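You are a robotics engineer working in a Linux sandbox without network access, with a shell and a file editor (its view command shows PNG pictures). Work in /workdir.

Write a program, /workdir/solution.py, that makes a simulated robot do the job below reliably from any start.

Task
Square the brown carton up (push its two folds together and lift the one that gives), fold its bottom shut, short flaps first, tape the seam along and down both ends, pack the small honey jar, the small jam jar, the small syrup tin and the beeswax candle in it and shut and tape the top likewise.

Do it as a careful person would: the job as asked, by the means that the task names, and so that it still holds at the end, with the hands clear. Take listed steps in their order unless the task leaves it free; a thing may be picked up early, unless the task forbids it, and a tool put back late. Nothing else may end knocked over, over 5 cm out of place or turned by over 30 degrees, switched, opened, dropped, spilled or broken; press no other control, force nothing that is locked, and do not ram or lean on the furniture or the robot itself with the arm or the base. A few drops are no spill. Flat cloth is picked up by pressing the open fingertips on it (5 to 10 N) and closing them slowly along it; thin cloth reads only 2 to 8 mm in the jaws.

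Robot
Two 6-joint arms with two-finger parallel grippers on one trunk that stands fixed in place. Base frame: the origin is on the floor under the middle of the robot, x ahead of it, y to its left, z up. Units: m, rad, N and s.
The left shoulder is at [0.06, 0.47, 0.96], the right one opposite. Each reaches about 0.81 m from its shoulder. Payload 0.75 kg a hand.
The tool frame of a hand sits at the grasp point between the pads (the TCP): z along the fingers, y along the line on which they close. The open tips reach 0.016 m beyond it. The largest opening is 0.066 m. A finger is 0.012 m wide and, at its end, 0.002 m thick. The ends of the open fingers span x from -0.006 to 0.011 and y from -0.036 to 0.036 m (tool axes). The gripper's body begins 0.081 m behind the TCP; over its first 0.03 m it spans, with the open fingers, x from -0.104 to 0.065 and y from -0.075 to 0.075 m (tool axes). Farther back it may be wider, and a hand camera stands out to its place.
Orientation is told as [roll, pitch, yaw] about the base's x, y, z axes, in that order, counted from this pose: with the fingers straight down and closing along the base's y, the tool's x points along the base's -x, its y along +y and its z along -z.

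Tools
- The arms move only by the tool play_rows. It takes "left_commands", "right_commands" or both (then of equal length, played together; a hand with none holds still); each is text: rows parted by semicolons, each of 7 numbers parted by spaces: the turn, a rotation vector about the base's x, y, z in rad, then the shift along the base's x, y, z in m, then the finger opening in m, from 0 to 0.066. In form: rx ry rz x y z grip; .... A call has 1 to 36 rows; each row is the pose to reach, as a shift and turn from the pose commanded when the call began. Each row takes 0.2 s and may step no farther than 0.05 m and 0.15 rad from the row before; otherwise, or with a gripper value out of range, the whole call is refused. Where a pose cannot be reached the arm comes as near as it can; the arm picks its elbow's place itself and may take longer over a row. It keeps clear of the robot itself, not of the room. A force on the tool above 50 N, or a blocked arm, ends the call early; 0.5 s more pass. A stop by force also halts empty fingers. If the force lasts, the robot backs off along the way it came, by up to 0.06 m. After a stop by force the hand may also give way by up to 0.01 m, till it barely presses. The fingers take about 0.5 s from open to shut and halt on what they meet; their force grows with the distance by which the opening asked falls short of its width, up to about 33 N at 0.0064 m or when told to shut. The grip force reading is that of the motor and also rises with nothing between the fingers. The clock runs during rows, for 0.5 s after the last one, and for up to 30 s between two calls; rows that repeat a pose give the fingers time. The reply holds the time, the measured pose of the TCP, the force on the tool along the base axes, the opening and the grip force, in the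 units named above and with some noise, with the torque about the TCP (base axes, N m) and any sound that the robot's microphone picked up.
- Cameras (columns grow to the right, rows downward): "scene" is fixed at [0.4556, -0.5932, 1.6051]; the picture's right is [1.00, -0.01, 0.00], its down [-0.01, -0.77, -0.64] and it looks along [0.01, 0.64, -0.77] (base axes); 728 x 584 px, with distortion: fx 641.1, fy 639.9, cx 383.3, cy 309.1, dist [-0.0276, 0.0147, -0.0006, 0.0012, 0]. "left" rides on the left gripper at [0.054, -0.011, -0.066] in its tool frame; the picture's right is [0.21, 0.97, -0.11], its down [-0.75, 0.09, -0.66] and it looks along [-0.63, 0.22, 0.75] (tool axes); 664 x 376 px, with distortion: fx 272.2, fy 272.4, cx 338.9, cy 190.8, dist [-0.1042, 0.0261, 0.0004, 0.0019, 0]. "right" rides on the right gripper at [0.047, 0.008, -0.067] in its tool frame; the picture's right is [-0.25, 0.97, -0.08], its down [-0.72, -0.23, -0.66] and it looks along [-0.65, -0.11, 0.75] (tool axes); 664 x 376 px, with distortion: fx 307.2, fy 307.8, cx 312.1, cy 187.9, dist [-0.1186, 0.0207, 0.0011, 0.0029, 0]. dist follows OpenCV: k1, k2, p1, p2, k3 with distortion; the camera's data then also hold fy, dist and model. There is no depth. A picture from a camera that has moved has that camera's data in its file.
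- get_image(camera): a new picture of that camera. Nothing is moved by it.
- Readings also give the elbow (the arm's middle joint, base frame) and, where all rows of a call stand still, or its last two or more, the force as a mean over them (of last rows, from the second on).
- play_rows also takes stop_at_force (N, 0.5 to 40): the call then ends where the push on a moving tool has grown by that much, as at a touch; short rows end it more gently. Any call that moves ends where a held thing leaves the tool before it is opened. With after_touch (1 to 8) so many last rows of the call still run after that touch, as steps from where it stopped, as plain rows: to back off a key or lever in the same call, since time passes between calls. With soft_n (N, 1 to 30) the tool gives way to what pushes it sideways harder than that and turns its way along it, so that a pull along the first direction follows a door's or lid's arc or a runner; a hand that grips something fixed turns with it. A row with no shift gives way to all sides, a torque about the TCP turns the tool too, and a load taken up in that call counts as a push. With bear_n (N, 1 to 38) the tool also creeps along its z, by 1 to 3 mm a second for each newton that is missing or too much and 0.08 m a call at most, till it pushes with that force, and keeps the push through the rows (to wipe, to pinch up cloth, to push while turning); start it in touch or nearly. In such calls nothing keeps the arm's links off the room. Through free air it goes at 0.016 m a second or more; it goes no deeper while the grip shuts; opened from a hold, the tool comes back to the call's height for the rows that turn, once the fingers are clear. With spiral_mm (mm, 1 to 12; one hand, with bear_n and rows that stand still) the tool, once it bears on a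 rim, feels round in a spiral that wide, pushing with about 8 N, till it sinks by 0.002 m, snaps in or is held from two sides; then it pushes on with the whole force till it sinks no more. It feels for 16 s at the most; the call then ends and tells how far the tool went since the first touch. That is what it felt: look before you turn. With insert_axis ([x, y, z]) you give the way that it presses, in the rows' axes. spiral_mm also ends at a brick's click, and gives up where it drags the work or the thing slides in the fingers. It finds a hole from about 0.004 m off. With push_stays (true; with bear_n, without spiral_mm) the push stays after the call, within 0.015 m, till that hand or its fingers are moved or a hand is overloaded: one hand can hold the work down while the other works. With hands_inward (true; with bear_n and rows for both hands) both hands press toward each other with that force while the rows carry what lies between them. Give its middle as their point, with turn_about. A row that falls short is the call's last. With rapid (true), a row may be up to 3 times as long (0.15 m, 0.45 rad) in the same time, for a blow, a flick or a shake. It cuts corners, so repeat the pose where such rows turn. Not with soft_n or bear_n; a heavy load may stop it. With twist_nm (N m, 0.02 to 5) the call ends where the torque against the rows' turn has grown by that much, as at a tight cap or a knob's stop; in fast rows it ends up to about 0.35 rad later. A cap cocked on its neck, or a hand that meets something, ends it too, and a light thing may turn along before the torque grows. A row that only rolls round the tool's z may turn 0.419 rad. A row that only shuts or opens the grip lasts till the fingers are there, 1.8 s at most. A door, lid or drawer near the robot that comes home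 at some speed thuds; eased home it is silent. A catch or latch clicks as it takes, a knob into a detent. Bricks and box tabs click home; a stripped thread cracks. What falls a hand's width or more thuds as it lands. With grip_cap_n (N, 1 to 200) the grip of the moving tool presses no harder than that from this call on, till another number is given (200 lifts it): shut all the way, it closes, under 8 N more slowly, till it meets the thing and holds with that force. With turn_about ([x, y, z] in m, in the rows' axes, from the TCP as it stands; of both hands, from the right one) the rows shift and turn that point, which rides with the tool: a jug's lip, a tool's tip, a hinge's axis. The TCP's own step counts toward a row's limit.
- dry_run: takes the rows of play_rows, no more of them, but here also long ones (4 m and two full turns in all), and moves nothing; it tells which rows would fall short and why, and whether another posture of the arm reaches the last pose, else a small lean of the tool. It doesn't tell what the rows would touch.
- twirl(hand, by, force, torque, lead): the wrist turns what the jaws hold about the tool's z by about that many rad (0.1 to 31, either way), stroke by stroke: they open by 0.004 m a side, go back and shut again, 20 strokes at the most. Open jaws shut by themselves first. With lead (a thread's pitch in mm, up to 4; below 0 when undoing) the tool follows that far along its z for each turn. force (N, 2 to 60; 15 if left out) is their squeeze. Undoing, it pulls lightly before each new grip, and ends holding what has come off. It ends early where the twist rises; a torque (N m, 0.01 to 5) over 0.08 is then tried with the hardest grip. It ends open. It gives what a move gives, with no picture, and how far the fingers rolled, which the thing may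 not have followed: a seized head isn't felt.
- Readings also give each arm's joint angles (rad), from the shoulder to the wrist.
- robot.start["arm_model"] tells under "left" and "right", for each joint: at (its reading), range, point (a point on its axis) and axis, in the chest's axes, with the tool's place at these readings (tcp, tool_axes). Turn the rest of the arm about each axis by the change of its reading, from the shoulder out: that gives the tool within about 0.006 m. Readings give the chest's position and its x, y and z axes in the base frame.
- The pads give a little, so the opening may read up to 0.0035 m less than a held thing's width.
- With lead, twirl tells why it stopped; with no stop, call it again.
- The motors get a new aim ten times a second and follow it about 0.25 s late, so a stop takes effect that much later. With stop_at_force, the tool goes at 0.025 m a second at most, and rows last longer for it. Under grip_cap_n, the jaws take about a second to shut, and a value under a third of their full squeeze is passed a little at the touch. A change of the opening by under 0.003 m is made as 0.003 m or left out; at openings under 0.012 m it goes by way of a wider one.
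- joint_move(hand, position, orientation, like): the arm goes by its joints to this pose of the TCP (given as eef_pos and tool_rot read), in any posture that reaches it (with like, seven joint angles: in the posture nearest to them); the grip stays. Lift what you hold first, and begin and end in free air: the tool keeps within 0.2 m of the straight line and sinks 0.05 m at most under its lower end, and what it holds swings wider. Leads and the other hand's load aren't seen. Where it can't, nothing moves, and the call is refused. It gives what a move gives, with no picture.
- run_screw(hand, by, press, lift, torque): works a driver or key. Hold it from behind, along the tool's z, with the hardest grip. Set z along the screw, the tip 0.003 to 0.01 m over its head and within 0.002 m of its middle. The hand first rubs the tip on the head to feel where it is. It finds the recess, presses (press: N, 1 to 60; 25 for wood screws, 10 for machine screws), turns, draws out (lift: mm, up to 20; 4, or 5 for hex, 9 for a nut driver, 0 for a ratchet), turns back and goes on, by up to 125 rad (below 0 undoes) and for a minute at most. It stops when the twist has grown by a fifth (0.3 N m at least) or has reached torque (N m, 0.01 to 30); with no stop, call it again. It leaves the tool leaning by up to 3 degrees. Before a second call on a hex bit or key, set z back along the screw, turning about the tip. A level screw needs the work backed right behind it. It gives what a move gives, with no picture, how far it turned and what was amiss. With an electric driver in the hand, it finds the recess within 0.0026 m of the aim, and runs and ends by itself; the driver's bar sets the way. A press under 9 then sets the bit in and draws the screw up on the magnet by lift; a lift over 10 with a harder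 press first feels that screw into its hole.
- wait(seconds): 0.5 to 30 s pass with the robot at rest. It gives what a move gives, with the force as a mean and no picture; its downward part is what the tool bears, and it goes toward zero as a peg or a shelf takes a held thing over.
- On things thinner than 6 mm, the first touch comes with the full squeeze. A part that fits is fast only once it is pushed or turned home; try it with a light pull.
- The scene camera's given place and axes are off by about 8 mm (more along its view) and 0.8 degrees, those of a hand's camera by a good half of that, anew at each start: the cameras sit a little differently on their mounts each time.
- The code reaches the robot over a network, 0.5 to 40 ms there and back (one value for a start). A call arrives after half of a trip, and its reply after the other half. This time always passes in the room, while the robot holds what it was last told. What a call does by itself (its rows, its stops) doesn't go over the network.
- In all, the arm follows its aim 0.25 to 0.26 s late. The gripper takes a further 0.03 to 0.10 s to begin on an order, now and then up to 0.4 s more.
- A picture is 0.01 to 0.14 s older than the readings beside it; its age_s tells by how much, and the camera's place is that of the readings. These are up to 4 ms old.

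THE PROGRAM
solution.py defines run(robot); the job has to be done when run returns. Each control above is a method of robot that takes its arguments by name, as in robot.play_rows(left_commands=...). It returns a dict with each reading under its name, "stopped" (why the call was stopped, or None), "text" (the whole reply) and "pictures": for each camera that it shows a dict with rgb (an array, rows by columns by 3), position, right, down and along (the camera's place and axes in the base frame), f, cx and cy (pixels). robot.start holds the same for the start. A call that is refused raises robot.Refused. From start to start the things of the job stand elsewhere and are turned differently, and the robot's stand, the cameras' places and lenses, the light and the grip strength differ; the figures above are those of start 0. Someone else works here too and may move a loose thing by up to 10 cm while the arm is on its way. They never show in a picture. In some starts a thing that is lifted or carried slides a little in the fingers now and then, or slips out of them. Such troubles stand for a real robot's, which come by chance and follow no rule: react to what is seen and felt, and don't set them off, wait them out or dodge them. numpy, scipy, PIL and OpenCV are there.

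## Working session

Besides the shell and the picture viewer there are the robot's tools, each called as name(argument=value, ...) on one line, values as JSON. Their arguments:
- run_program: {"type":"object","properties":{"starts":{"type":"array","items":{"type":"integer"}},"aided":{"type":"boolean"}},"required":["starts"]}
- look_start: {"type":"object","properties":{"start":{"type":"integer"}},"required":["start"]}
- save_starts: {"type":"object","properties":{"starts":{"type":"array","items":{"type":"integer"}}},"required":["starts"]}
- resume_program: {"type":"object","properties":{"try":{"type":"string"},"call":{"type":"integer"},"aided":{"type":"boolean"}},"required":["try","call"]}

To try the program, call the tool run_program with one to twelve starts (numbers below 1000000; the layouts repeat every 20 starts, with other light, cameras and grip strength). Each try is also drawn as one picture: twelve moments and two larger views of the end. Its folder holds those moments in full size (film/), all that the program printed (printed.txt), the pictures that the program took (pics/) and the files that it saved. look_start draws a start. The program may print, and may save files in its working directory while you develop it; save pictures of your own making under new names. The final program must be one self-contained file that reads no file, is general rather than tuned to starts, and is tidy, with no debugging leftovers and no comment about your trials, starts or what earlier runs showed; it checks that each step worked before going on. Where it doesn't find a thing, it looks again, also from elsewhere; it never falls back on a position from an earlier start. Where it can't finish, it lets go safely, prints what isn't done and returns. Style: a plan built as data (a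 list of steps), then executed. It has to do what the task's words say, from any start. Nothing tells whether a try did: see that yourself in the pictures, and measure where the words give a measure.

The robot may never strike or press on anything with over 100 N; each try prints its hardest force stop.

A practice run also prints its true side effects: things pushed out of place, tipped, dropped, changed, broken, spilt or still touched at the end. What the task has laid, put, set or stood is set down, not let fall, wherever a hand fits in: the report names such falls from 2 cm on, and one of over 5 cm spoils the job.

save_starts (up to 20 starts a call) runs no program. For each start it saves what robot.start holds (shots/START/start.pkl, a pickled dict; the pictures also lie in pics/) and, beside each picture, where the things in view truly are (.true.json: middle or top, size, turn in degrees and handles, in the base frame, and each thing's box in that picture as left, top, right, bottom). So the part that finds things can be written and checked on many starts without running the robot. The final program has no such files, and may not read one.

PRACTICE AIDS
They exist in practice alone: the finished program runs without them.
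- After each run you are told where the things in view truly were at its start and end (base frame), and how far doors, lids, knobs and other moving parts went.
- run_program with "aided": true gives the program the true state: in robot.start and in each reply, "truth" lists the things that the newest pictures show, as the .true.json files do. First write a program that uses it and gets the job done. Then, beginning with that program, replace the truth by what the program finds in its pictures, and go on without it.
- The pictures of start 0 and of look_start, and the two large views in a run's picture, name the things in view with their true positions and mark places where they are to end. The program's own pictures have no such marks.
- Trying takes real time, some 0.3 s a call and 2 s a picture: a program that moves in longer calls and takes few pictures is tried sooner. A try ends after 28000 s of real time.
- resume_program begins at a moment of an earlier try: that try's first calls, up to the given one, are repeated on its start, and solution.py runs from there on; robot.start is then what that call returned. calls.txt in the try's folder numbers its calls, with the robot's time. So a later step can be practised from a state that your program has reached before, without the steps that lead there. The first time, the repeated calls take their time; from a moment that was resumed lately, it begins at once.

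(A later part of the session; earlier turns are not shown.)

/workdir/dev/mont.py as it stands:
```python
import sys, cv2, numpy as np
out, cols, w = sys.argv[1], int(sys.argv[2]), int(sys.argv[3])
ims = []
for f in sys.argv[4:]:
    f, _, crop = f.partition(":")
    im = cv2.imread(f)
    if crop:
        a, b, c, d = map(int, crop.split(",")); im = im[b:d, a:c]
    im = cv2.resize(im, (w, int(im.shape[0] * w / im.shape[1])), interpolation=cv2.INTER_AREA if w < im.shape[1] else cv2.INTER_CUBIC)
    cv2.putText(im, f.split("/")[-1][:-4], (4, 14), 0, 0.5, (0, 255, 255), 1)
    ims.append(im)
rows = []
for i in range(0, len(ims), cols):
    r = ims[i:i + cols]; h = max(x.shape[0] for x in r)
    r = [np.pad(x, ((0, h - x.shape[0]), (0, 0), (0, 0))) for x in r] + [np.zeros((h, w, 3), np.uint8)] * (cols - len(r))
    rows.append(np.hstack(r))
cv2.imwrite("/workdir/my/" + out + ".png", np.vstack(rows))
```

```bash
cd /workdir/dev; cat p7_job.py
```

```text
# ---------------------------------------------------------------- the job

# Where the carton is worked on: the azimuth of its seam, and the y and the least x of its middle.
MIDWAY, ACROSS, ASLANT, DRAWN_IN = (90, 0.0, 0.41), (90, -0.04, 0.41), (133, -0.07, 0.41), (128, -0.08, 0.35)
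# The posture in which the right wrist bends through to its other side, with the gun hanging nose down.
GUN_UP = vec(0.0, -0.05, 1.85, 0, 0.3, -0.5)
GUN_READY = GUN_UP * (1, 1, 1, 1, -1, 1)
# Stations of the gun's roller: y along the seam, z over the top, and by how many degrees the handle leads.
WALL = HALF_LENGTH + 0.014
BESIDE_WALL = (-WALL - 0.03, -0.036, -50)
ROUND_EDGE = [(-WALL - 0.012, 0.016, -45), (-WALL + 0.003, 0.038, -20), (-0.107, 0.036, 0)]
# Places in the carton that the left short flap passes when it is folded in.
SLOTS = ((0.034, -0.07), (-0.03, -0.052), (0.036, 0.003), (-0.034, 0.011))


def path_of(arm, beats):
    return [point for beat in beats.values() for point in beat.get(arm, ())]


def apart(frame, other):
    """How far the carton's ends move from one frame to the other."""
    return max(norm(frame @ end - other @ end) for end in (Y * HALF_LENGTH, Y * -HALF_LENGTH))


def standing(frame, shear=0.0, on_flaps=True):
    carton = Carton(np.r_[frame.p, rad(heading(frame.R[:, 0]))])
    carton.shear[0], carton.on_flaps = rad(shear), on_flaps
    return carton


class Job(Worker):

    def __init__(self, robot):
        super().__init__(robot)
        self.packed, self.give, self.tape_aim = {}, 0.0, 0.0
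        self.views, self.inspected = [], None

    def workplace(self, azimuth, y, least_x=0.41):
        """A frame on the table for the carton, its seam at this azimuth, as near to the robot as the table's edge allows."""
        for x in np.arange(least_x, 0.53, 0.005):
            frame = Pose((x, y, self.level), spin(Z, azimuth - 90))
            if self.table.distance(frame @ ring(0.095, -0.1)).max() < 0:
                break
        return frame

    def squaring(self, x, stop_turn=0, pry_turn=0, pry_tilt=32):
        """The moves that open the flat carton out; x is where along the folds the hands work."""
        left, right = self.arms
        frame = self.flat.frame @ Pose(X * x)

        def stop(y, z):
            return frame @ Pose((0, y, z), aim(-90 + stop_turn, 42, -90))

        def pry(y, z, angle=0):
            tilt = np.interp(angle, (55, 116), (32, pry_tilt))
            return frame @ Pose((0, y, z), aim(90 + pry_turn, tilt, 90)) @ Pose(Y * OPEN / 2)

        def lift(*stages):
            return [pry(-0.12 - radius * math.cos(rad(angle)), CARD + radius * math.sin(rad(angle)), angle) for angle, radius in stages]

        return {"ready": {left: [(stop(0.13, 0.03), 0.0)], right: [(pry(-0.303, 0.03), OPEN)]},
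                "down": {left: [stop(0.13, 0.001)], right: [pry(-0.303, 0.01)]},
                "touch": {left: [stop(0.122, 0.001)], right: [pry(-0.289, 0.01)]},
                "crack": {left: [stop(0.122, 0.001)], right: lift((8, 0.169), (16, 0.169), (24, 0.169))},
                "lift": {left: [stop(0.123, 0.001)], right: lift((40, 0.169), (55, 0.169))},
                "erect": {left: [stop(0.125, 0.001)], right: lift((70, 0.16), (82, 0.159), (96, 0.158))},
                "give way": {left: [stop(0.155, 0.04), (stop(0.27, 0.12), OPEN)]},
                "overbend": {right: lift((106, 0.157), (116, 0.157), (125, 0.159), *[(131, 0.161)] * 3,
                                         (122, 0.17), (109, 0.176), (96, 0.18), (88, 0.21))}}

    def crack_open(self, beats, force=22):
        """Pushes the folds together at the level of their creases and lifts the right one, if it gives."""
        left, right = self.arms

        def squeeze(beat, push):
            inward = {left: -self.flat.frame.R[:, 1], right: unit(beat[left][-1].p - beat[right][-1] @ (Y * -OPEN / 2))}
            self.go({arm: [arm.pressing(pose, (inward[arm] - Z * 0.18) * push) + Z * trims[arm] for pose in path + path[-1:]]
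                     for arm, path in beat.items()}, step=0.007); self.say("touch", F=self.flat.frame)
            return ((left.pose.p - right.pose @ (Y * -OPEN / 2)) @ self.flat.frame.R)[1:]

        trims = {left: 0, right: 0}
        squeeze(beats["down"], 0)
        for share in (0.25, 0.5, 0.75, 1):
            squeeze({arm: [beats["down"][arm][0].blend(beats["touch"][arm][0], share)] for arm in self.arms}, 0)
            for arm in self.arms:
                trims[arm] += 0.6 * (beats["touch"][arm][0].p[2] - arm.pose.p[2])
        squeeze(beats["touch"], 4)
        span = norm(squeeze(beats["touch"], force))
        if abs(span - 0.411) > 0.01:
            raise Trouble("a hand has missed its fold")
        given = span - norm(squeeze(beats["crack"], force)); note("span %.4f given %.4f" % (span, given))
        if given < 0.003:
            squeeze(beats["touch"], 7)
            squeeze(beats["down"], 0)
            raise Trouble("the fold does not give")
        if given > 0.022 or abs(norm(squeeze(beats["lift"], 7) - (0.24, 0)) - 0.171) > 0.009:
            raise Trouble("a hand has slipped off its fold")

    def square_up(self):
        left, right = self.arms
        if self.attempt:
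            views, self.carton = self.look("scene"), None
            for arm, place in itertools.product(self.arms, (*HIGH_LOOKS[:3], REST)):
                self.travel(arm, mirrored(arm, *place), OPEN)
                views += self.look(arm)
            self.find_flat(views, 100)
        x, *pry = self.easiest(right, lambda x, *pry: path_of(right, self.squaring(x, 0, *pry)),
                               variants((0, -0.025, 0.025), (0, 12, -12, 24, -24), (32, 45, 58)))
        stop = self.easiest(left, lambda *stop: path_of(left, self.squaring(x, *stop)), variants((0, 12, -12, 24, 36)))
        beats = self.squaring(x, *stop, *pry)
        self.make_room({arm: path_of(arm, beats) for arm in self.arms},
                       np.c_[self.flat.frame @ stroke((-0.12, 0.12, 0.02), (0.12, 0.12, 0.02), 16), [0.02] * 16])
        self.mark("parked")
        for arm, [(pose, opening)] in beats["ready"].items():
            self.travel(arm, pose, opening)
        self.crack_open(beats)
        flat, self.flat.place = self.flat.frame, None
        for name, beat in list(beats.items())[5:]:
            self.go(beat, step=0.03 if name == "give way" else 0.014); self.say(name, F=flat)
        self.carton = standing(flat @ Pose(Y * -0.049), -25)
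        self.carton.lying = True

    def working_room(self):
        """Balls that cover the table where the carton is worked on."""
        spots = lattice(np.linspace(-0.07, 0.07, 4), np.linspace(-0.17, 0.17, 8), [0.04]).reshape(-1, 3)
        frames = [self.workplace(*place) for place in stroke(MIDWAY, ASLANT, 3)]
        return np.vstack([np.c_[frame @ spots, np.full(len(spots), 0.045)] for frame in frames]
                         + [self.sweep(arm, path)[1] for arm, path in self.flipping(frames[0], frames[0]).items()])

    def make_room(self, paths, *more):
        """Sets aside what stands in the way of the hands' paths, of more balls or of later work."""
        wanted = np.vstack([self.sweep(arm, path)[1] for arm, path in paths.items()] + [self.working_room(), *more])
        for item in self.in_the_way(wanted):
            if item is not self.gun:
                self.set_aside(item, wanted)

    def track(self, views):
        """Fits the model of the carton to the views; tells whether they show it."""
        fit, carton = fit_carton(self.carton, views, 4)
        if fit < 0.6 or apart(carton.frame, self.carton.frame) > 0.035:
            fit, carton = max((fit, carton), fit_carton(self.carton, views, 11), key=lambda result: result[0])
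        if fit > 0.48:
            self.carton = carton
        note("fit %.2f" % fit)
        return fit > 0.48

    def inspect(self, *arms):
        """Looks at the carton, each hand toward its own end wall, and brings the model of it up to date."""
        if self.inspected == self.reply["clock"]:
            return
        target, self.views = self.carton.frame @ (Z * 0.015), []
        for distance, spread, pitch in ((0.38, 38, 45), (0.43, 55, 60)):
            for arm in arms or self.arms:
                inward = heading(self.carton.frame.R[:, 1] * -arm.side)
                azimuth = np.clip(heading(target - arm.shoulder), inward - spread, inward + spread)
                self.views += self.look_at(arm, target, distance, azimuth, pitch)
            self.views += self.look("scene")
            if self.track(self.views):
                self.inspected = self.reply["clock"]
                return
        raise Trouble("the carton is not to be seen as it should be")

    def expect(self, shear, *flaps):
        """Checks that the carton is no more out of square than that, and that each flap's angle is within its range."""
        self.inspect(*(arm for arm in self.arms if not arm.has_card))
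        if abs(deg(self.carton.shear[0])) > shear:
            raise Trouble("the carton is not square")
        for name, angle, (low, high) in zip(("far", "left", "near", "right"), np.degrees(self.carton.flaps), flaps):
            if not low <= angle <= high:
                raise Trouble(f"the {name} flap stands at {angle:.0f} degrees")

    def work(self, paths, step=0.012):
        """Goes along the paths at a pace fit for touching things."""
        self.go({arm: path + path[-1:] for arm, path in paths.items()}, step=step, turn=0.1); self.peek()

    def pinch(self, arm, pose, opening, *then):
        self.travel(arm, backed(pose, 0.05), opening)
        self.go({arm: [pose, pose, *then] + [0.0] * 4}, step=0.015); self.say("pinch %.4f" % arm.width, [arm], F=self.carton.frame)
        if not arm.has_card:
            raise Trouble("the fingers missed the flap")

    def let_go(self, arm):
        self.go({arm: [0.03] * 3 + [backed(arm.goal, 0.05)]}, step=0.02)

    def stand_up(self):
        """Takes the lying carton by its upper bottom flap and tips it onto its top flaps; the hand keeps hold of it."""
        self.inspect()
        right, lying = self.right, self.carton
        foot = lying.hinge(2)[0] - Z * (2 * HALF_HEIGHT + FLAP)

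        def tipping(tilt, y, azimuth):
            grip = Pose(lying.on_flap(0, 0, FLAP - 0.028, 0, -0.04) - foot, aim(90, tilt))
            start = Pose(lying.frame @ foot, table_frame(lying.place).R)
            end = self.workplace(azimuth, y) @ Pose(foot * (1, 1, 0) - lying.skew)
            path = [start.blend(end, share) @ Pose(Z * lift, spin(Y, angle - 90)) @ grip for angle, share, lift in
                    ((20, 0, 0), (35, 0.2, 0.02), (50, 0.55, 0.02), (65, 0.9, 0.015), (75, 1.05, 0.008), (83, 1.03, 0.002), (90, 1, 0))]
            astride = Pose(lying.frame @ (grip.p + foot), path[0].R)
            return [backed(astride, 0.05), astride, *path, backed(path[-1], 0.05)]

        tilt, y, azimuth = self.easiest(right, tipping, variants((20, 10, 30, 0), (-0.04, -0.06, -0.09, -0.12), (100, 90)))
        _, astride, raised, *path, _ = tipping(tilt, y, azimuth)
        self.pinch(right, astride, OPEN, 0.016, 0.016, raised)
        self.carton = standing(self.workplace(azimuth, y) @ Pose(lying.skew * -0.65), deg(lying.shear[0]) * 0.65)
        try:
            self.work({right: path})
            self.inspect(self.left)
        except Trouble:
            self.carton = lying
            raise

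    def bending(self, arm, side, path, extra=0.0):
        """Aims that move the fingertips along the path over a flap with the push that its crease takes."""
        frame = self.carton.frame
        return [arm.pressing(pose, frame.R @ self.carton.resistance(side, frame.inv() @ pose.p, extra)) for pose in path]

    def against(self, arm, hold, side, path):
        """Aims that keep the pinching hand at its hold while the other one bends a flap along the path."""
        frame = self.carton.frame
        return [arm.pressing(hold, frame.R @ self.carton.resistance(side, frame.inv() @ pose.p) * (-0.7, -0.7, 0)) for pose in path]

    def drag(self, target, again):
        """Draws the carton over the table to the target frame by a long flap; the fuller it is, the more it trails the hand.

        The nearer hand is preferred, and when it is done again, the one whose end has stayed behind.
        """
        def preference(arm):
            end = Y * HALF_LENGTH * arm.side
            return -norm(start @ end - target @ end) if again else norm(arm.shoulder - start.p)

        carton, start = self.carton, self.carton.frame
        shares = np.linspace(0, 1 + 0.005 * len(self.packed) / max(apart(start, target), 0.06), 6)
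        for arm, side in itertools.product(sorted(self.arms, key=preference), (2, 0)):
            def dragging(tilt, roll):
                path = [start.blend(target, share) @ carton.grip(side, deg(carton.flaps[side]), arm.side, tilt, roll) for share in (*shares, 1)]
                return [backed(path[0], 0.05), *path, backed(path[-1], 0.05)]

            others = [solid for number, solid in enumerate(carton.solids()) if number != 4 + side]
            choices = [choice for choice in variants((30, 40, 20, 50, 60), (0, 180)) if gap(hand_balls(dragging(*choice)[1], 0.03), others) > 0]
            with contextlib.suppress(Trouble):
                _, *path, _ = dragging(*self.easiest(arm, dragging, choices))
                break
        else:
            raise Trouble("no hand can draw the carton to its workplace")
        self.pinch(arm, path[0], 0.03); note("easiest", "packing - drag d")
        carton.place = np.r_[target.p[:2], self.level, rad(heading(target.R[:, 0]))]
        self.work({arm: path}, step=0.01)
        self.let_go(arm)

    def bring(self, station, leeway):
        """Makes sure that the carton stands near enough to a workplace."""
        target = standing(self.workplace(*station), 0, self.carton.on_flaps).frame
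        for again in range(4):
            self.inspect()
            if apart(self.carton.frame, target) < leeway + 0.003 * again:
                return
            self.drag(target, again)
        raise Trouble("the carton does not stay at its workplace")

    def fold_first(self):
        """With the right hand holding the far flap, pushes the carton square and folds the left short flap so far in that it stays down."""
        left, right = self.arms
        if not right.has_card:
            self.bring(ACROSS, 0.03)

            def gripped(tilt):
                pose = self.carton.frame @ self.carton.grip(0, deg(self.carton.flaps[0]), -1, tilt)
                return [backed(pose, 0.05), pose]

            self.pinch(right, gripped(*self.easiest(right, gripped, variants((20, 30, 40, 48))))[1], 0.05)
        self.inspect(left)
        clearance = 0.03 + HALF_WIDTH * abs(math.tan(self.carton.shear[0]))
        carton = standing(table_frame(self.carton.place) @ Pose(self.carton.skew), 0, self.carton.on_flaps)
        carton.flaps, hold = self.carton.flaps, right.goal
< truncated lines 276-400 >
...ttle as it turns."""
        gun, held, width = self.held[self.right]
        turn, self.give, pivot = give - self.give, give, held.inv().p
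        held = held @ Pose(pivot, spin(Z, turn)) @ Pose(X * (slide + 0.00027 * abs(turn)) - pivot)
        self.held[self.right] = gun, held, width

    def roll(self, top, stations, push=np.zeros(3)):
        """Takes the roller through the stations (y, z, lean) with a push; tells whether tape was heard to come off the roll.

        A push on a wall may turn the gun in the jaws; how far shows in how much they are pried apart.
        """
        right = self.right
        _, held, width = self.held[right]
        path = [right.pressing(self.gun_at(top, *station), top.R @ push, held @ self.gun.roller) for station in stations]
        self.heard = ""
        self.go({right: path + path[-1:]}, step=0.008, turn=0.07)
        give = np.interp(right.width - width, (0.0002, 0.001, 0.0042, 0.0083, 0.014), (0, 5, 16, 23.5, 32))
        self.shift_gun(math.copysign(give, -stations[-1][0])); self.gunsay("roll", top)
        return "rip" in self.heard

    def run_wall(self, top, stations, force):
        """Rolls along an end wall, pressing harder till the tape is heard to take; returns the roller's y at each station."""
        inward, felt = Y * -np.sign(stations[0][0]), []
        for station in stations:
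            for _ in range(9):
                give = self.give
                taken = self.roll(top, [station], inward * force)
                is_firm = abs(self.give - give) < 2
                if taken or (is_firm and force > 8):
                    break
                force += 2 * is_firm
            felt.append(self.roller_over(top)[1])
        return felt

    def start_strip(self, top, force):
        """Lays the tape up the right end wall and onto the top; returns the top's frame as it was felt."""
        felt = self.run_wall(top, stroke((-WALL, -0.04, -50), (-WALL, 0.008, -50), 4), force)
        top = top @ Pose(Y * np.clip(felt[2] + WALL, -0.003, 0.012))
        self.shift_gun(0)
        self.roll(top, ROUND_EDGE)
        self.roll(top, [(-0.107, 0.012, 0)], Z * -8)
        if self.roller_over(top)[2] < 0.002:
            raise Trouble("the roller has missed the top")
        self.shift_gun(self.give, self.roller_over(top)[2] - 0.012)
        return top

    def lay_tape(self):
        """Lays one strip up the right end wall, along the seam and down the left end wall, and tears it off."""
        left, right = self.arms
        self.inspect(left)
        top = self.carton.top

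        def astride(turn, tilt):
            return [top @ Pose((0, 0.02, z), aim(-90 + turn, tilt)) for z in (0.075, 0.02, 0.002)]

        def behind(tilt):
            return [top @ Pose((x, y, z), aim(-130, tilt)) for x, y, z in ((0.15, 0.06, 0.05), (0.035, -0.02, 0.03), (0.03, -0.02, 0.002))]

        def over_stand(z):
            return next((WALL, z, lean) for lean in range(65, 0, -2) if gap(hand_balls(self.gun_at(top, WALL, z, lean), 0), [STAND]) > 0)

        self.straighten_gun(top)
        self.travel(right, self.gun_at(top, *BESIDE_WALL))
        over, lower, hold = astride(*self.easiest(left, astride, variants((0, -12), (45, 38, 30))))
        self.travel(left, over, OPEN)
        self.work({left: [lower, (hold, 0.04), left.pressing(hold, Z * -22)]})
        self.carton.flaps[:] = rad(90); self.mark("start")
        top = self.start_strip(top, 6.5)
        if "snap" in self.heard:
            self.roll(top, [*ROUND_EDGE[::-1], BESIDE_WALL])
            top = self.start_strip(top, 8.5)
        self.roll(top, stroke((-0.107, 0.012, 0), (-0.04, 0.012, 0), 3), Z * -8)
        aside, lower, hold_again = behind(*self.easiest(left, behind, variants((45, 52, 38, 60))))
        self.go({left: [hold, over, (aside, 0.0)]}, step=0.02)
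        self.roll(top, stroke((-0.04, 0.012, 0), (0.095, 0.012, 28), 6), Z * -8)
        self.carton.taped = True
        top = top @ Pose(Z * np.clip(self.roller_over(top)[2] - 0.012, -0.01, 0.003))
        self.roll(top, [(0.119, 0.012, 28)], Z * -8)
        self.roll(top, [(0.124, 0.036, 35), (WALL, 0.038, 60), (WALL + 0.015, 0.01, 65), (WALL + 0.012, -0.009, 65)])
        self.work({left: [lower, hold_again, left.pressing(hold_again, Z * -22)]}, step=0.02)
        down = [over_stand(z) for z in (-0.007, -0.027, -0.046)]
        self.run_wall(top, down, 4.5)
        for station in (down[-1] + vec(0.022, 0, -13), (0.175, -0.035, 30), (0.175, 0.07, 30)):
            self.roll(top, [station])
        self.go({left: [hold_again, lower, aside]}, step=0.02)

    def taping_place(self):
        """The aslant workplace, drawn in as far as the gun needs to start clear of the leaflet."""
        for place in stroke(ASLANT, DRAWN_IN, 5):
            gun = standing(self.workplace(*place), 0, self.carton.on_flaps).top @ self.gun.rolling(*BESIDE_WALL)
            if gap(carried(self.gun.balls, gun), self.leaflet.solids()) > 0.03:
                break
        return place

    def tape(self):
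        """Lays a strip, unless a whole one is there already, and leaves the gun where it came from."""
        if not self.attempt:
            self.tape_aim = 0.005
        if not (self.carton.taped and is_whole(*self.tape_found())):
            self.bring(self.taping_place(), 0.06 if self.carton.taped else 0.025); self.mark("aslant")
            self.travel(self.left, mirrored(self.left, *REST))
            self.take_gun(); self.mark("gun")
            self.lay_tape(); self.mark("laid")
        elif self.gun.is_astray:
            self.lift_gun()
        self.return_gun()

    def tape_found(self):
        self.inspect()
        taped, shown = tape_seen(self.carton, self.views)
        self.carton.taped = taped.any(axis=1).mean() > 0.6
        return taped, shown

    def check_tape(self):
        """Checks the strip; if it lies to one side, a next one is aimed better."""
        taped, shown = self.tape_found()
        if self.carton.taped:
            self.tape_aim -= np.sum(taped * ACROSS_SEAM) / taped.sum()
        note("tape", "".join(".#"[int(a)] if b else " " for a, b in zip(taped[:, 12], shown[:, 12])), "aim %.4f" % self.tape_aim)
        if not is_whole(taped, shown):
            raise Trouble("the tape has gaps")

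    # ------------------------------------------------------------ turning over and packing

    def flipping(self, start, end):
        """The paths on which the level fingers clamp the end walls, lift the carton and roll it half a turn."""
        stages = [(start, 0.109, 0, 0.03), (start, 0.109, 0, 0), *((start.blend(end, turn / 180), 0.195, turn, 0) for turn in range(0, 181, 15)),
                  (end, 0.082, 180, 0), (end, 0.092, 180, 0.025)]
        return {arm: [foot @ Pose((0, arm.side * (HALF_LENGTH + 0.002 + off), height),
                                  aim(-90 * arm.side, 90 if 0 < turn < 180 else 86, 180 + arm.side * (turn - 25)))
                      for foot, height, turn, off in stages] for arm in self.arms}

    def carry(self, paths, opening, force, carton):
        """Clamps the carton between both hands at the paths' second poses and lets go of it at their last but one."""
        self.make_room(paths)
        for arm, path in paths.items():
            self.travel(arm, path[0], opening)
        self.settle({arm: path[0] for arm, path in paths.items()}, 0.003, 1)
        inward = [unit(b.p - a.p) for a, b in zip(paths[self.left], paths[self.right])][1:]
        self.work({arm: [path[1], arm.pressing(path[1], inward[0] * arm.side * force)] for arm, path in paths.items()})
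        self.carton = carton
        self.work({arm: [arm.pressing(pose, way * arm.side * force) for pose, way in zip(path[1:-1], inward)] for arm, path in paths.items()})
        self.go({arm: path[-2:] for arm, path in paths.items()}, step=0.01)

    def turn_over(self):
        """Swivels the carton between the hands till both can clamp it, and rolls it onto its taped bottom."""
        self.inspect()
        if heading(self.carton.frame.R[:, 1]) > 100:
            start, paths = self.carton.frame, {}
            for arm in self.arms:
                def swivelling(tilt, lean):
                    hand = spin(-Y, lean) @ aim(-90 * arm.side, tilt)
                    return [start.blend(Pose(start.p), share) @ Pose((0, arm.side * (HALF_LENGTH + out), 0.018), hand)
                            for share, out in ((0, 0.03), *((i / 4, 0.006) for i in range(5)), (1, 0.03))]

                paths[arm] = swivelling(*self.easiest(arm, swivelling, variants((52, 42, 32), (0, 15, -15, 30))))
            swivelled = copy.deepcopy(self.carton)
            swivelled.place[3] = 0
            self.carry(paths, OPEN, 0, swivelled)
            self.inspect(); self.mark("across")
        end = self.workplace(*MIDWAY)
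        self.carry(self.flipping(table_frame(self.carton.place), end), 0.05, 10, standing(end, 0, False))

    def flare(self):
        """Bends both long flaps a little outward, so that a hand passes between them."""
        self.bring(ACROSS, 0.06)
        carton, paths = self.carton, {}
        for arm, side in zip(self.arms, (2, 0)):
            def flaring(tilt, turn):
                stages = [(angle, 0.066) for angle in (deg(carton.flaps[side]) + 22, -10, -36, -36, 5)] + [(10, 0.11)]
                return [carton.frame @ Pose(carton.on_flap(side, *stage, -0.004), aim(turn - 90 * arm.side, tilt)) for stage in stages]

            paths[arm] = flaring(*self.easiest(arm, flaring, variants((38, 30, 44), (0, -15, -30))))
            self.travel(arm, paths[arm][0], 0.0)
        self.work(paths)
        carton.flaps[LONG_FLAPS] = rad(-11)

    def packing(self, item, limit=4.0):
        """A grasp of the item, and a frame in a free slot at which that hand can set it down."""
        floor = self.carton.frame @ Pose(Z * (1.5 * CARD - HALF_HEIGHT))
        walls = self.carton.solids()
        others = [part.solid(floor @ place) for other, place in self.packed.items() for part in other.parts]
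        slots = [slot for slot in SLOTS[:2 if len(self.packed) < 2 else 4] if all(norm(place.p[:2] - slot) > 0.03 for place in self.packed.values())]
        kinds = {(arm, *grip.R[2].round(2), width): (cost, arm, grip, width) for cost, arm, grip, width in self.grasps(item)[::-1]}
        options = []
        for (cost, arm, grip, width), slot, azimuth in itertools.product(kinds.values(), slots, range(0, 360, 15)):
            place = Pose((*slot, 0), spin(Z, azimuth - heading(grip.R[:, 2])))
            pose = floor @ place @ grip
            slack = min(ease(arm, pose + Z * rise) for rise in (0, 0.1, 0.21))
            if slack > 0.04 and gap(carried(item.balls, floor @ place), others) > 0:
                balls = np.vstack([hand_balls(pose + Z * rise, width + 0.008) for rise in np.arange(0, 0.1, 0.015)])
                strain = arm.strain(arm.joints(pose + Z * 0.21))
                tightness = (200 * max(0, 0.016 - gap(balls, walls)) + 30 * max(0, 0.005 - gap(balls, others))
                             + 3 * max(0, strain - 8.1))
                if tightness < limit:
                    options.append((cost + tightness + max(0, 0.3 - slack), arm, grip, width, floor, place))
        if not options:
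            raise Trouble(f"no hand gets the {item.name} into the carton")
        return min(options, key=lambda option: option[0])[1:]

    def shift_for(self, plan, side):
        """Leaves the carton where it is or draws it to where the plan works out, toward that side if it can; tells whether it does."""
        here = self.carton.place
        for y in (None, *vec(0.06, 0.09, 0.02, -0.02, -0.06, -0.09) * side):
            station = (90, y) if y else None
            if station:
                self.carton.place = np.r_[self.workplace(*station).p, 0]
            try:
                plan()
            except Trouble:
                continue
            finally:
                self.carton.place = here
            if station:
                self.bring(station, 0.02)
            return True
        return False

    def pack(self, item):
        if item in self.packed:
            return
        side = np.sign(item.place[1])
        self.inspect()
        if not any(self.shift_for(lambda: self.packing(item, limit), side) for limit in (1.2, 2.2)):
            wanted = np.c_[[self.workplace(90, 0.09 * side).p, item.frame.p], (0.15, 0.02)]
            self.shift_for(lambda: self.parking(item, wanted), -side)
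            self.set_aside(item, wanted)
            self.shift_for(lambda: self.packing(item, 2.2), side)
        arm, _, _, floor, place = self.pick(item, lambda: self.packing(item))
        pose = floor @ place @ self.held[arm][1].inv()
        self.travel(self.other(arm), mirrored(self.other(arm), *REST))
        self.travel(arm, pose + Z * 0.21)
        self.go({arm: [pose + Z * 0.09] * 2}, step=0.02)
        self.settle({arm: pose + Z * 0.09}, 0.002, 2)
        self.put(arm, floor @ place)
        self.packed[item], item.home, item.place = place, item.frame, None
        self.release(arm); self.mark("put")
        self.go({arm: [pose + Z * 0.18]})

    def check_packed(self, item):
        """Checks that the spot where the item was felt to stand lies between the carton's walls as they are now seen."""
        self.inspect()
        if np.any(np.abs(self.carton.frame.inv() @ item.home.p)[:2] > (HALF_WIDTH, HALF_LENGTH)):
            item.place = np.r_[item.home.p[:2], self.level, 0]
            del self.packed[item]
            raise Trouble(f"the {item.name} is not in the carton")

    def back_off(self, arm):
        """Takes all push off the hand, lets go of card, and draws the hand back or up from what it touches."""
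        def room(shift):
            return [gap(hand_balls(arm.pose + shift * share, arm.width), self.obstacles()) for share in (0, 0.25, 0.5, 0.75, 1)]

        self.go({arm: [arm.pose] + [0.03] * 3 * arm.has_card})
        shift = max(arm.pose.R[:, 2] * -0.045 + Z * 0.01, Z * 0.05, key=lambda shift: sum(room(shift)))
        if room(shift)[0] < 0.01:
            self.go({arm: [arm.pose + shift]}, step=0.015)

    def clear_hands(self):
        """Sets down what the hands hold, looks for what they have lost and brings them to rest."""
        lost = {arm: self.held[arm] for arm in self.emptied()}
        for arm, (thing, held, _) in lost.items():
            thing.place = np.r_[(arm.pose @ held).p[:2], self.level, 0]
            self.empty(arm)
        for arm in self.arms:
            with contextlib.suppress(Trouble):
                self.back_off(arm)
            if arm is self.right:
                self.return_gun()
            if arm in self.held:
                self.set_down(arm, self.held[arm][0].home)
            if arm in lost:
                thing = lost[arm][0]
                self.seek(thing, arm)
                thing.is_astray = apart(thing.frame, thing.home) > 0.035
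            self.travel(arm, mirrored(arm, *REST), OPEN)
```

```bash
cd /workdir/dev; sed -n 270,402p p7_job.py; cat p8_plan.py
```

```text
            self.pinch(right, gripped(*self.easiest(right, gripped, variants((20, 30, 40, 48))))[1], 0.05)
        self.inspect(left)
        clearance = 0.03 + HALF_WIDTH * abs(math.tan(self.carton.shear[0]))
        carton = standing(table_frame(self.carton.place) @ Pose(self.carton.skew), 0, self.carton.on_flaps)
        carton.flaps, hold = self.carton.flaps, right.goal

        def push(angle, off=0.003):
            reach, tilt, x = (np.interp(angle, (22, 60, 92, 112, 145), values) for values in
                              ((0.066, 0.066, 0.06, 0.046, 0.038), (52, 52, 62, 48, 21), (0.032, 0.028, 0.028, 0.01, 0.002)))
            return carton.frame @ Pose(carton.on_flap(1, angle, reach, off, -x), aim(-90, tilt))

        self.travel(left, push(0, clearance), OPEN)
        self.carton = carton
        self.work({left: [push(0)]})
        for angles, opening, extra in (((15, 30), OPEN, 0), ((45, 60, 75, 90), 0.056, 0), ((105, 120, 133, 145), 0.05, 0), ((145,), 0.05, 0.15)):
            path = [push(angle) for angle in angles]
            self.work({left: [(pose, opening) for pose in self.bending(left, 1, path, extra)], right: self.against(right, hold, 1, path)}, step=0.01)
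        self.work({left: [push(120), push(90), push(80, 0.04)], right: [hold]}, step=0.02)
        carton.flaps[1] = rad(84)
        self.let_go(right)

    def fold_long(self):
        """The left hand turns the far flap over the short ones, which the right hand presses down by turns; then the near flap follows."""
        left, right = self.arms
        self.bring(ACROSS, 0.05); self.mark("across")
        carton = self.carton
        frame = carton.frame

        def gripped(tilt, *angles):
            return [frame @ carton.grip(0, angle, 1, tilt, 180) for angle in angles or (0, 25, 50, 74)]

        def short(side, angle, reach, x=0.013):
            return frame @ Pose(carton.on_flap(side, angle, reach, 0.003) + X * x, spin(X, 16) @ spin(-Y, 15) @ aim(-25, 0))

        def far(turn, tilt):
            return [frame @ Pose(carton.on_flap(0, angle, 0.045, off, -0.02), aim(turn, tilt)) for angle, off in ((72, 0.05), (72, 0.003), (90, 0.003))]

        def near(turn, tilt):
            return [frame @ Pose(carton.on_flap(2, angle, np.interp(angle, (45, 90), (0.068, 0.052)), 0.003), aim(turn, tilt))
                    for angle in np.linspace(deg(carton.flaps[2]) - 15, 90, 8)]

        tilt, = self.easiest(left, gripped, variants((62, 70, 55)))
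        hold, = gripped(tilt, deg(carton.flaps[0]))
        self.pinch(left, hold, 0.04)
        first, *path = [short(3, angle, np.interp(angle, (30, 70), (0.056, 0.066)), 0.045) for angle in np.linspace(deg(carton.flaps[3]) - 30, 96, 7)]
        self.travel(right, first, 0.0)
        path.append(short(3, 96, 0.06))
        self.work({right: self.bending(right, 3, path), left: self.against(left, hold, 3, path)})
        self.work({left: gripped(tilt, 12, 24)})
        for side, angle in ((1, 40), (3, 52)):
            self.work({right: [short(4 - side, 55, 0.072), short(side, 55, 0.072), right.pressing(short(side, 92, 0.072), Z * -4)]})
            self.work({left: gripped(tilt, angle - 7, angle)})
        self.go({right: [backed(short(3, 92, 0.072), 0.11)]})
        self.work({left: gripped(tilt, 60, 74)})
        carton.flaps[[0, 1, 3]] = np.radians([72, 88, 88])
        over, *flat = far(*self.easiest(right, far, variants((103, 90, 115), (38, 45, 30))))
        self.travel(right, over)
        self.work({right: [flat[0], right.pressing(flat[0], Z * -5)]})
        self.work({left: [(*gripped(tilt, 70), 0.012)] * 2 + [backed(*gripped(tilt, 70), 0.06)]}, step=0.015)
        self.work({right: [right.pressing(flat[1], Z * -22)]})
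        carton.flaps[[0, 1, 3]] = rad(90)
        first, *path = near(*self.easiest(left, near, variants((-40, -25, -55), (36, 28, 20))))
        self.travel(left, first, 0.0)
        self.work({left: self.bending(left, 2, path[:3])})
        self.work({left: self.bending(left, 2, path[3:]) + [left.pressing(path[-1], Z * -9)]})
        self.go({left: [path[-1] + Z * 0.085], right: [flat[1], flat[1] + Z * 0.085]}, step=0.015)
        carton.flaps[:] = np.radians([50, 87, 50, 87]); self.peek("folded")

    # ------------------------------------------------------------ taping

    def lift_gun(self):
        right = self.right

        def grasp():
            ways = [way[1:] for way in self.grasps(self.gun) if way[1] is right]
            if not ways:
                raise Trouble("the right hand cannot get at the tape gun")
            return ways[0]

        self.pick(self.gun, grasp)
        self.go({right: [self.hoisted(right.goal + Z * -0.03)]}, step=0.01)

    def take_gun(self):
        right = self.right
        self.lift_gun()
        self.travel(right, right.place(GUN_UP))
        self.swing(right, right.place(GUN_READY), GUN_READY)

    def return_gun(self):
        right = self.right
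        if right.q[4] < 0:
            self.travel(right, right.place(GUN_READY))
            self.swing(right, right.place(GUN_UP), GUN_UP)
        if self.gun.place is None:
            self.shift_gun(0)
            self.travel(right, self.hoisted(self.gun.home @ self.held[right][1].inv())); self.gunsay("hoisted %.4f" % (right.width - self.held[right][2]), Pose())
            self.put(right, self.gun.home)
            self.release(right)

    def hoisted(self, pose):
        """The hand's pose so high over this one that the gun's nose is free however it sags; from now on the arm allows for that."""
        right, held = self.right, self.held[self.right][1]
        right.bulk = np.vstack([carried(self.gun.balls, held @ self.gun.sagged(angle)) for angle in (0, 22, 45)])
        return pose + (Z * 0.17 + (right.shoulder - pose.p) * (0.065, 0.065, 0))

    def straighten_gun(self, top):
        """The heavy gun sags in the jaws when it is lifted; now that it hangs, a left fingertip pushes it back by its side plate."""
        left, right = self.arms
        self.travel(right, self.gun_at(top, 0.03, 0.09, 20))
        held = self.held[right][1]

        def nudge(turn, tilt):
            return [Pose(right.pose @ held @ self.gun.sagged(angle) @ self.gun.plate, top.R @ aim(turn, tilt)) for angle in (55, 40, 25, 10, 0)]

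        first, *path = nudge(*self.easiest(left, nudge, variants((-130, -120), (75, 85, 65))))
        self.travel(left, first, 0.0); self.gunsay("sagged", top)
        self.work({left: path}, step=0.01)
        self.settle({left: path[-1]}); self.gunsay("straight", top); self.peek("settled")
        self.go({left: [backed(path[-2], 0.06)]})
        right.bulk, self.held[right], self.give = carried(self.gun.balls, held), (self.gun, held, right.width), 0.0

    def gun_at(self, top, *station):
        """The hand's pose that has the roller at the station."""
        return top @ Pose(X * self.tape_aim) @ self.gun.rolling(*station) @ self.held[self.right][1].inv()

    def roller_over(self, top):
        return top.inv() @ self.right.pose @ self.held[self.right][1] @ self.gun.roller

    def shift_gun(self, give, slide=0.0):
        """Takes note that the gun stands turned in the jaws by that much; it walks out of them a little as it turns."""
        gun, held, width = self.held[self.right]
        turn, self.give, pivot = give - self.give, give, held.inv().p


# ---------------------------------------------------------------- the plan

Step = collections.namedtuple("Step", "name act check", defaults=(None,))
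TRIES = 5
# Ranges of a flap's angle.
UP, OUT, HALF_DOWN, DOWN_IN = (-45, 30), (-45, 3), (32, 100), (68, 140)


def make_plan(job):
    def shutting(face):
        return [Step(f"fold the {face}'s first short flap", job.fold_first, partial(job.expect, 6, UP, DOWN_IN, UP)),
                Step(f"fold the {face}'s other flaps", job.fold_long, partial(job.expect, 6, HALF_DOWN, DOWN_IN, HALF_DOWN, DOWN_IN)),
                Step(f"tape the {face}", job.tape, job.check_tape)]

    return [Step("find the carton, the things and the tape gun", job.survey),
            Step("square the carton up", job.square_up, partial(job.expect, 60)),
            Step("stand the carton bottom up", job.stand_up, partial(job.expect, 50)),
            *shutting("bottom"),
            Step("turn the carton over", job.turn_over, partial(job.expect, 8, UP, UP, UP, UP)),
            Step("bend the top's long flaps out", job.flare, partial(job.expect, 8, OUT, UP, OUT, UP)),
            *(Step(f"pack the {item.name}", partial(job.pack, item), partial(job.check_packed, item)) for item in job.items),
            *shutting("top"),
            Step("take the hands clear", job.clear_hands)]


def succeeds(job, name, *actions):
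    """Runs the actions till one of them fails, and tells what went wrong."""
    try:
        for action in filter(None, actions):
            action()
    except (Trouble, job.robot.Refused, ValueError) as trouble:
        print(f"Could not {name}: {trouble}"); note("TROUBLE", name, [f.lineno for f in traceback.extract_tb(trouble.__traceback__)][1:-1], str(trouble)[:90])
        return False
    return True


def carry_out(job, step):
    for job.attempt in range(TRIES):
        if succeeds(job, step.name, step.act, step.check):
            return True
        if not any(succeeds(job, "take the hands clear", job.clear_hands) for _ in range(3)):
            break
    return False


def run(robot):
    job = Job(robot)
    undone = list(itertools.dropwhile(partial(carry_out, job), make_plan(job)))
    print("Not done: " + "; ".join(step.name for step in undone) if undone else "The job is done.")
```

```bash
cd /workdir; ls runs/114_start800/pics | grep png | tail -32 | tr '\n' ' '; cat dev/mkd; cat dev/w.py
```

```text
382_right.png 383_scene.png 385_right.png 386_scene.png 401_left.png 403_right.png 404_scene.png 408_left.png 409_scene.png 419_left.png 421_right.png 422_scene.png 428_left.png 430_right.png 431_scene.png 437_left.png 439_right.png 440_scene.png 446_left.png 448_right.png 449_scene.png 459_left.png 461_right.png 462_scene.png 468_left.png 470_right.png 471_scene.png 475_left.png 476_scene.png 486_left.png 488_right.png 489_scene.png #!/bin/bash
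# mkd [last step] : dev solution with the harness
cd /workdir/dev; (cat p[0-9]_*.py dj.py; echo "def run(robot): dev_run(robot, \"${1:-clear}\")") > ../solution.py; python3 -m py_compile ../solution.py; date
"""offline: loads all parts + harness; looks(run_dir) rebuilds the views"""
import glob as _g, os as _o, sys
for _f in sorted(_g.glob("/workdir/dev/p[0-9]_*.py")) + ["/workdir/dev/dj.py"]: exec(compile(open(_f).read(), _f, "exec"))
sys.path.insert(0, "/workdir/dev"); from plot import grid
def rdir(run, n=""): return sorted(_g.glob(f"/workdir/runs/{run:03d}_*{n}"))[0]
class State: pass
def state(blob):
    j = object.__new__(globals().get("Job", Worker)); j.__dict__.update(loads(blob)); return j
def looks(d, j=None, tags=None):
    """views of a run, tied to the cameras of state j (default: last mark)"""
    j = j or state(list(records(d + "/marks.pkl"))[-1]["state"]); cams = {c.name: c for c in j.cameras.values()}; out = []
    files = [f for f in sorted(_g.glob(d + "/pics/*.png"), key=lambda f: int(_o.path.basename(f).split("_")[0]))]; R = list(records(d + "/looks.pkl")); files = files[-len(R):]
    for r, f in zip(R, files):
        if r["cam"] not in cams or (tags and r["tag"] not in tags): continue
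        assert r["cam"] in f
        then = state(r["state"]); c = cams[r["cam"]]
        if c.arm: a = getattr(then, c.name); keep = c.arm.reading, c.arm.q; c.arm.reading, c.arm.q = a.reading, a.q
        v = View(c, dict(r["pic"], rgb=cv2.imread(f)[..., ::-1].copy())); v.then, v.T, v.tag, v.n, v.fresh = then, r["T"], r["tag"], r["n"], r["fresh"]; out.append(v)
        if c.arm: c.arm.reading, c.arm.q = keep
    return j, out
def draw(v, P=(), col=(0, 255, 0), im=None, s=1, px=False):
    if im is None: im = cv2.resize(v.rgb[..., ::-1], None, fx=s, fy=s, interpolation=cv2.INTER_CUBIC if s > 1 else cv2.INTER_AREA)
    if len(P):
        for u in (P if px else v.project(np.reshape(P, (-1, 3)))):
            if v.holds(u): cv2.circle(im, tuple((((u + .5) * s - .5) * 16).astype(int)), 16, col, -1, cv2.LINE_AA, 4)
    return im
def patch(v, im, c, r=0.05, size=100):
    k = r * v.focus[0] / (v.pose.inv() @ c)[2]; u = v.project(c); h = size / 2
    return cv2.warpAffine(im, np.array([[k / h, 0, u[0] - k], [0, k / h, u[1] - k]]), (size, size), flags=cv2.WARP_INVERSE_MAP | cv2.INTER_LINEAR)
```

```bash
cd /workdir/dev; P=../runs/114_start800/pics; python3 mont.py a 3 560 $P/401_left.png $P/403_right.png $P/404_scene.png $P/408_left.png $P/409_scene.png $P/419_left.png $P/421_right.png $P/422_scene.png $P/486_left.png; ./mkd fold_long:top
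```

```text
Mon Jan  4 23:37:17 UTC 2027
```

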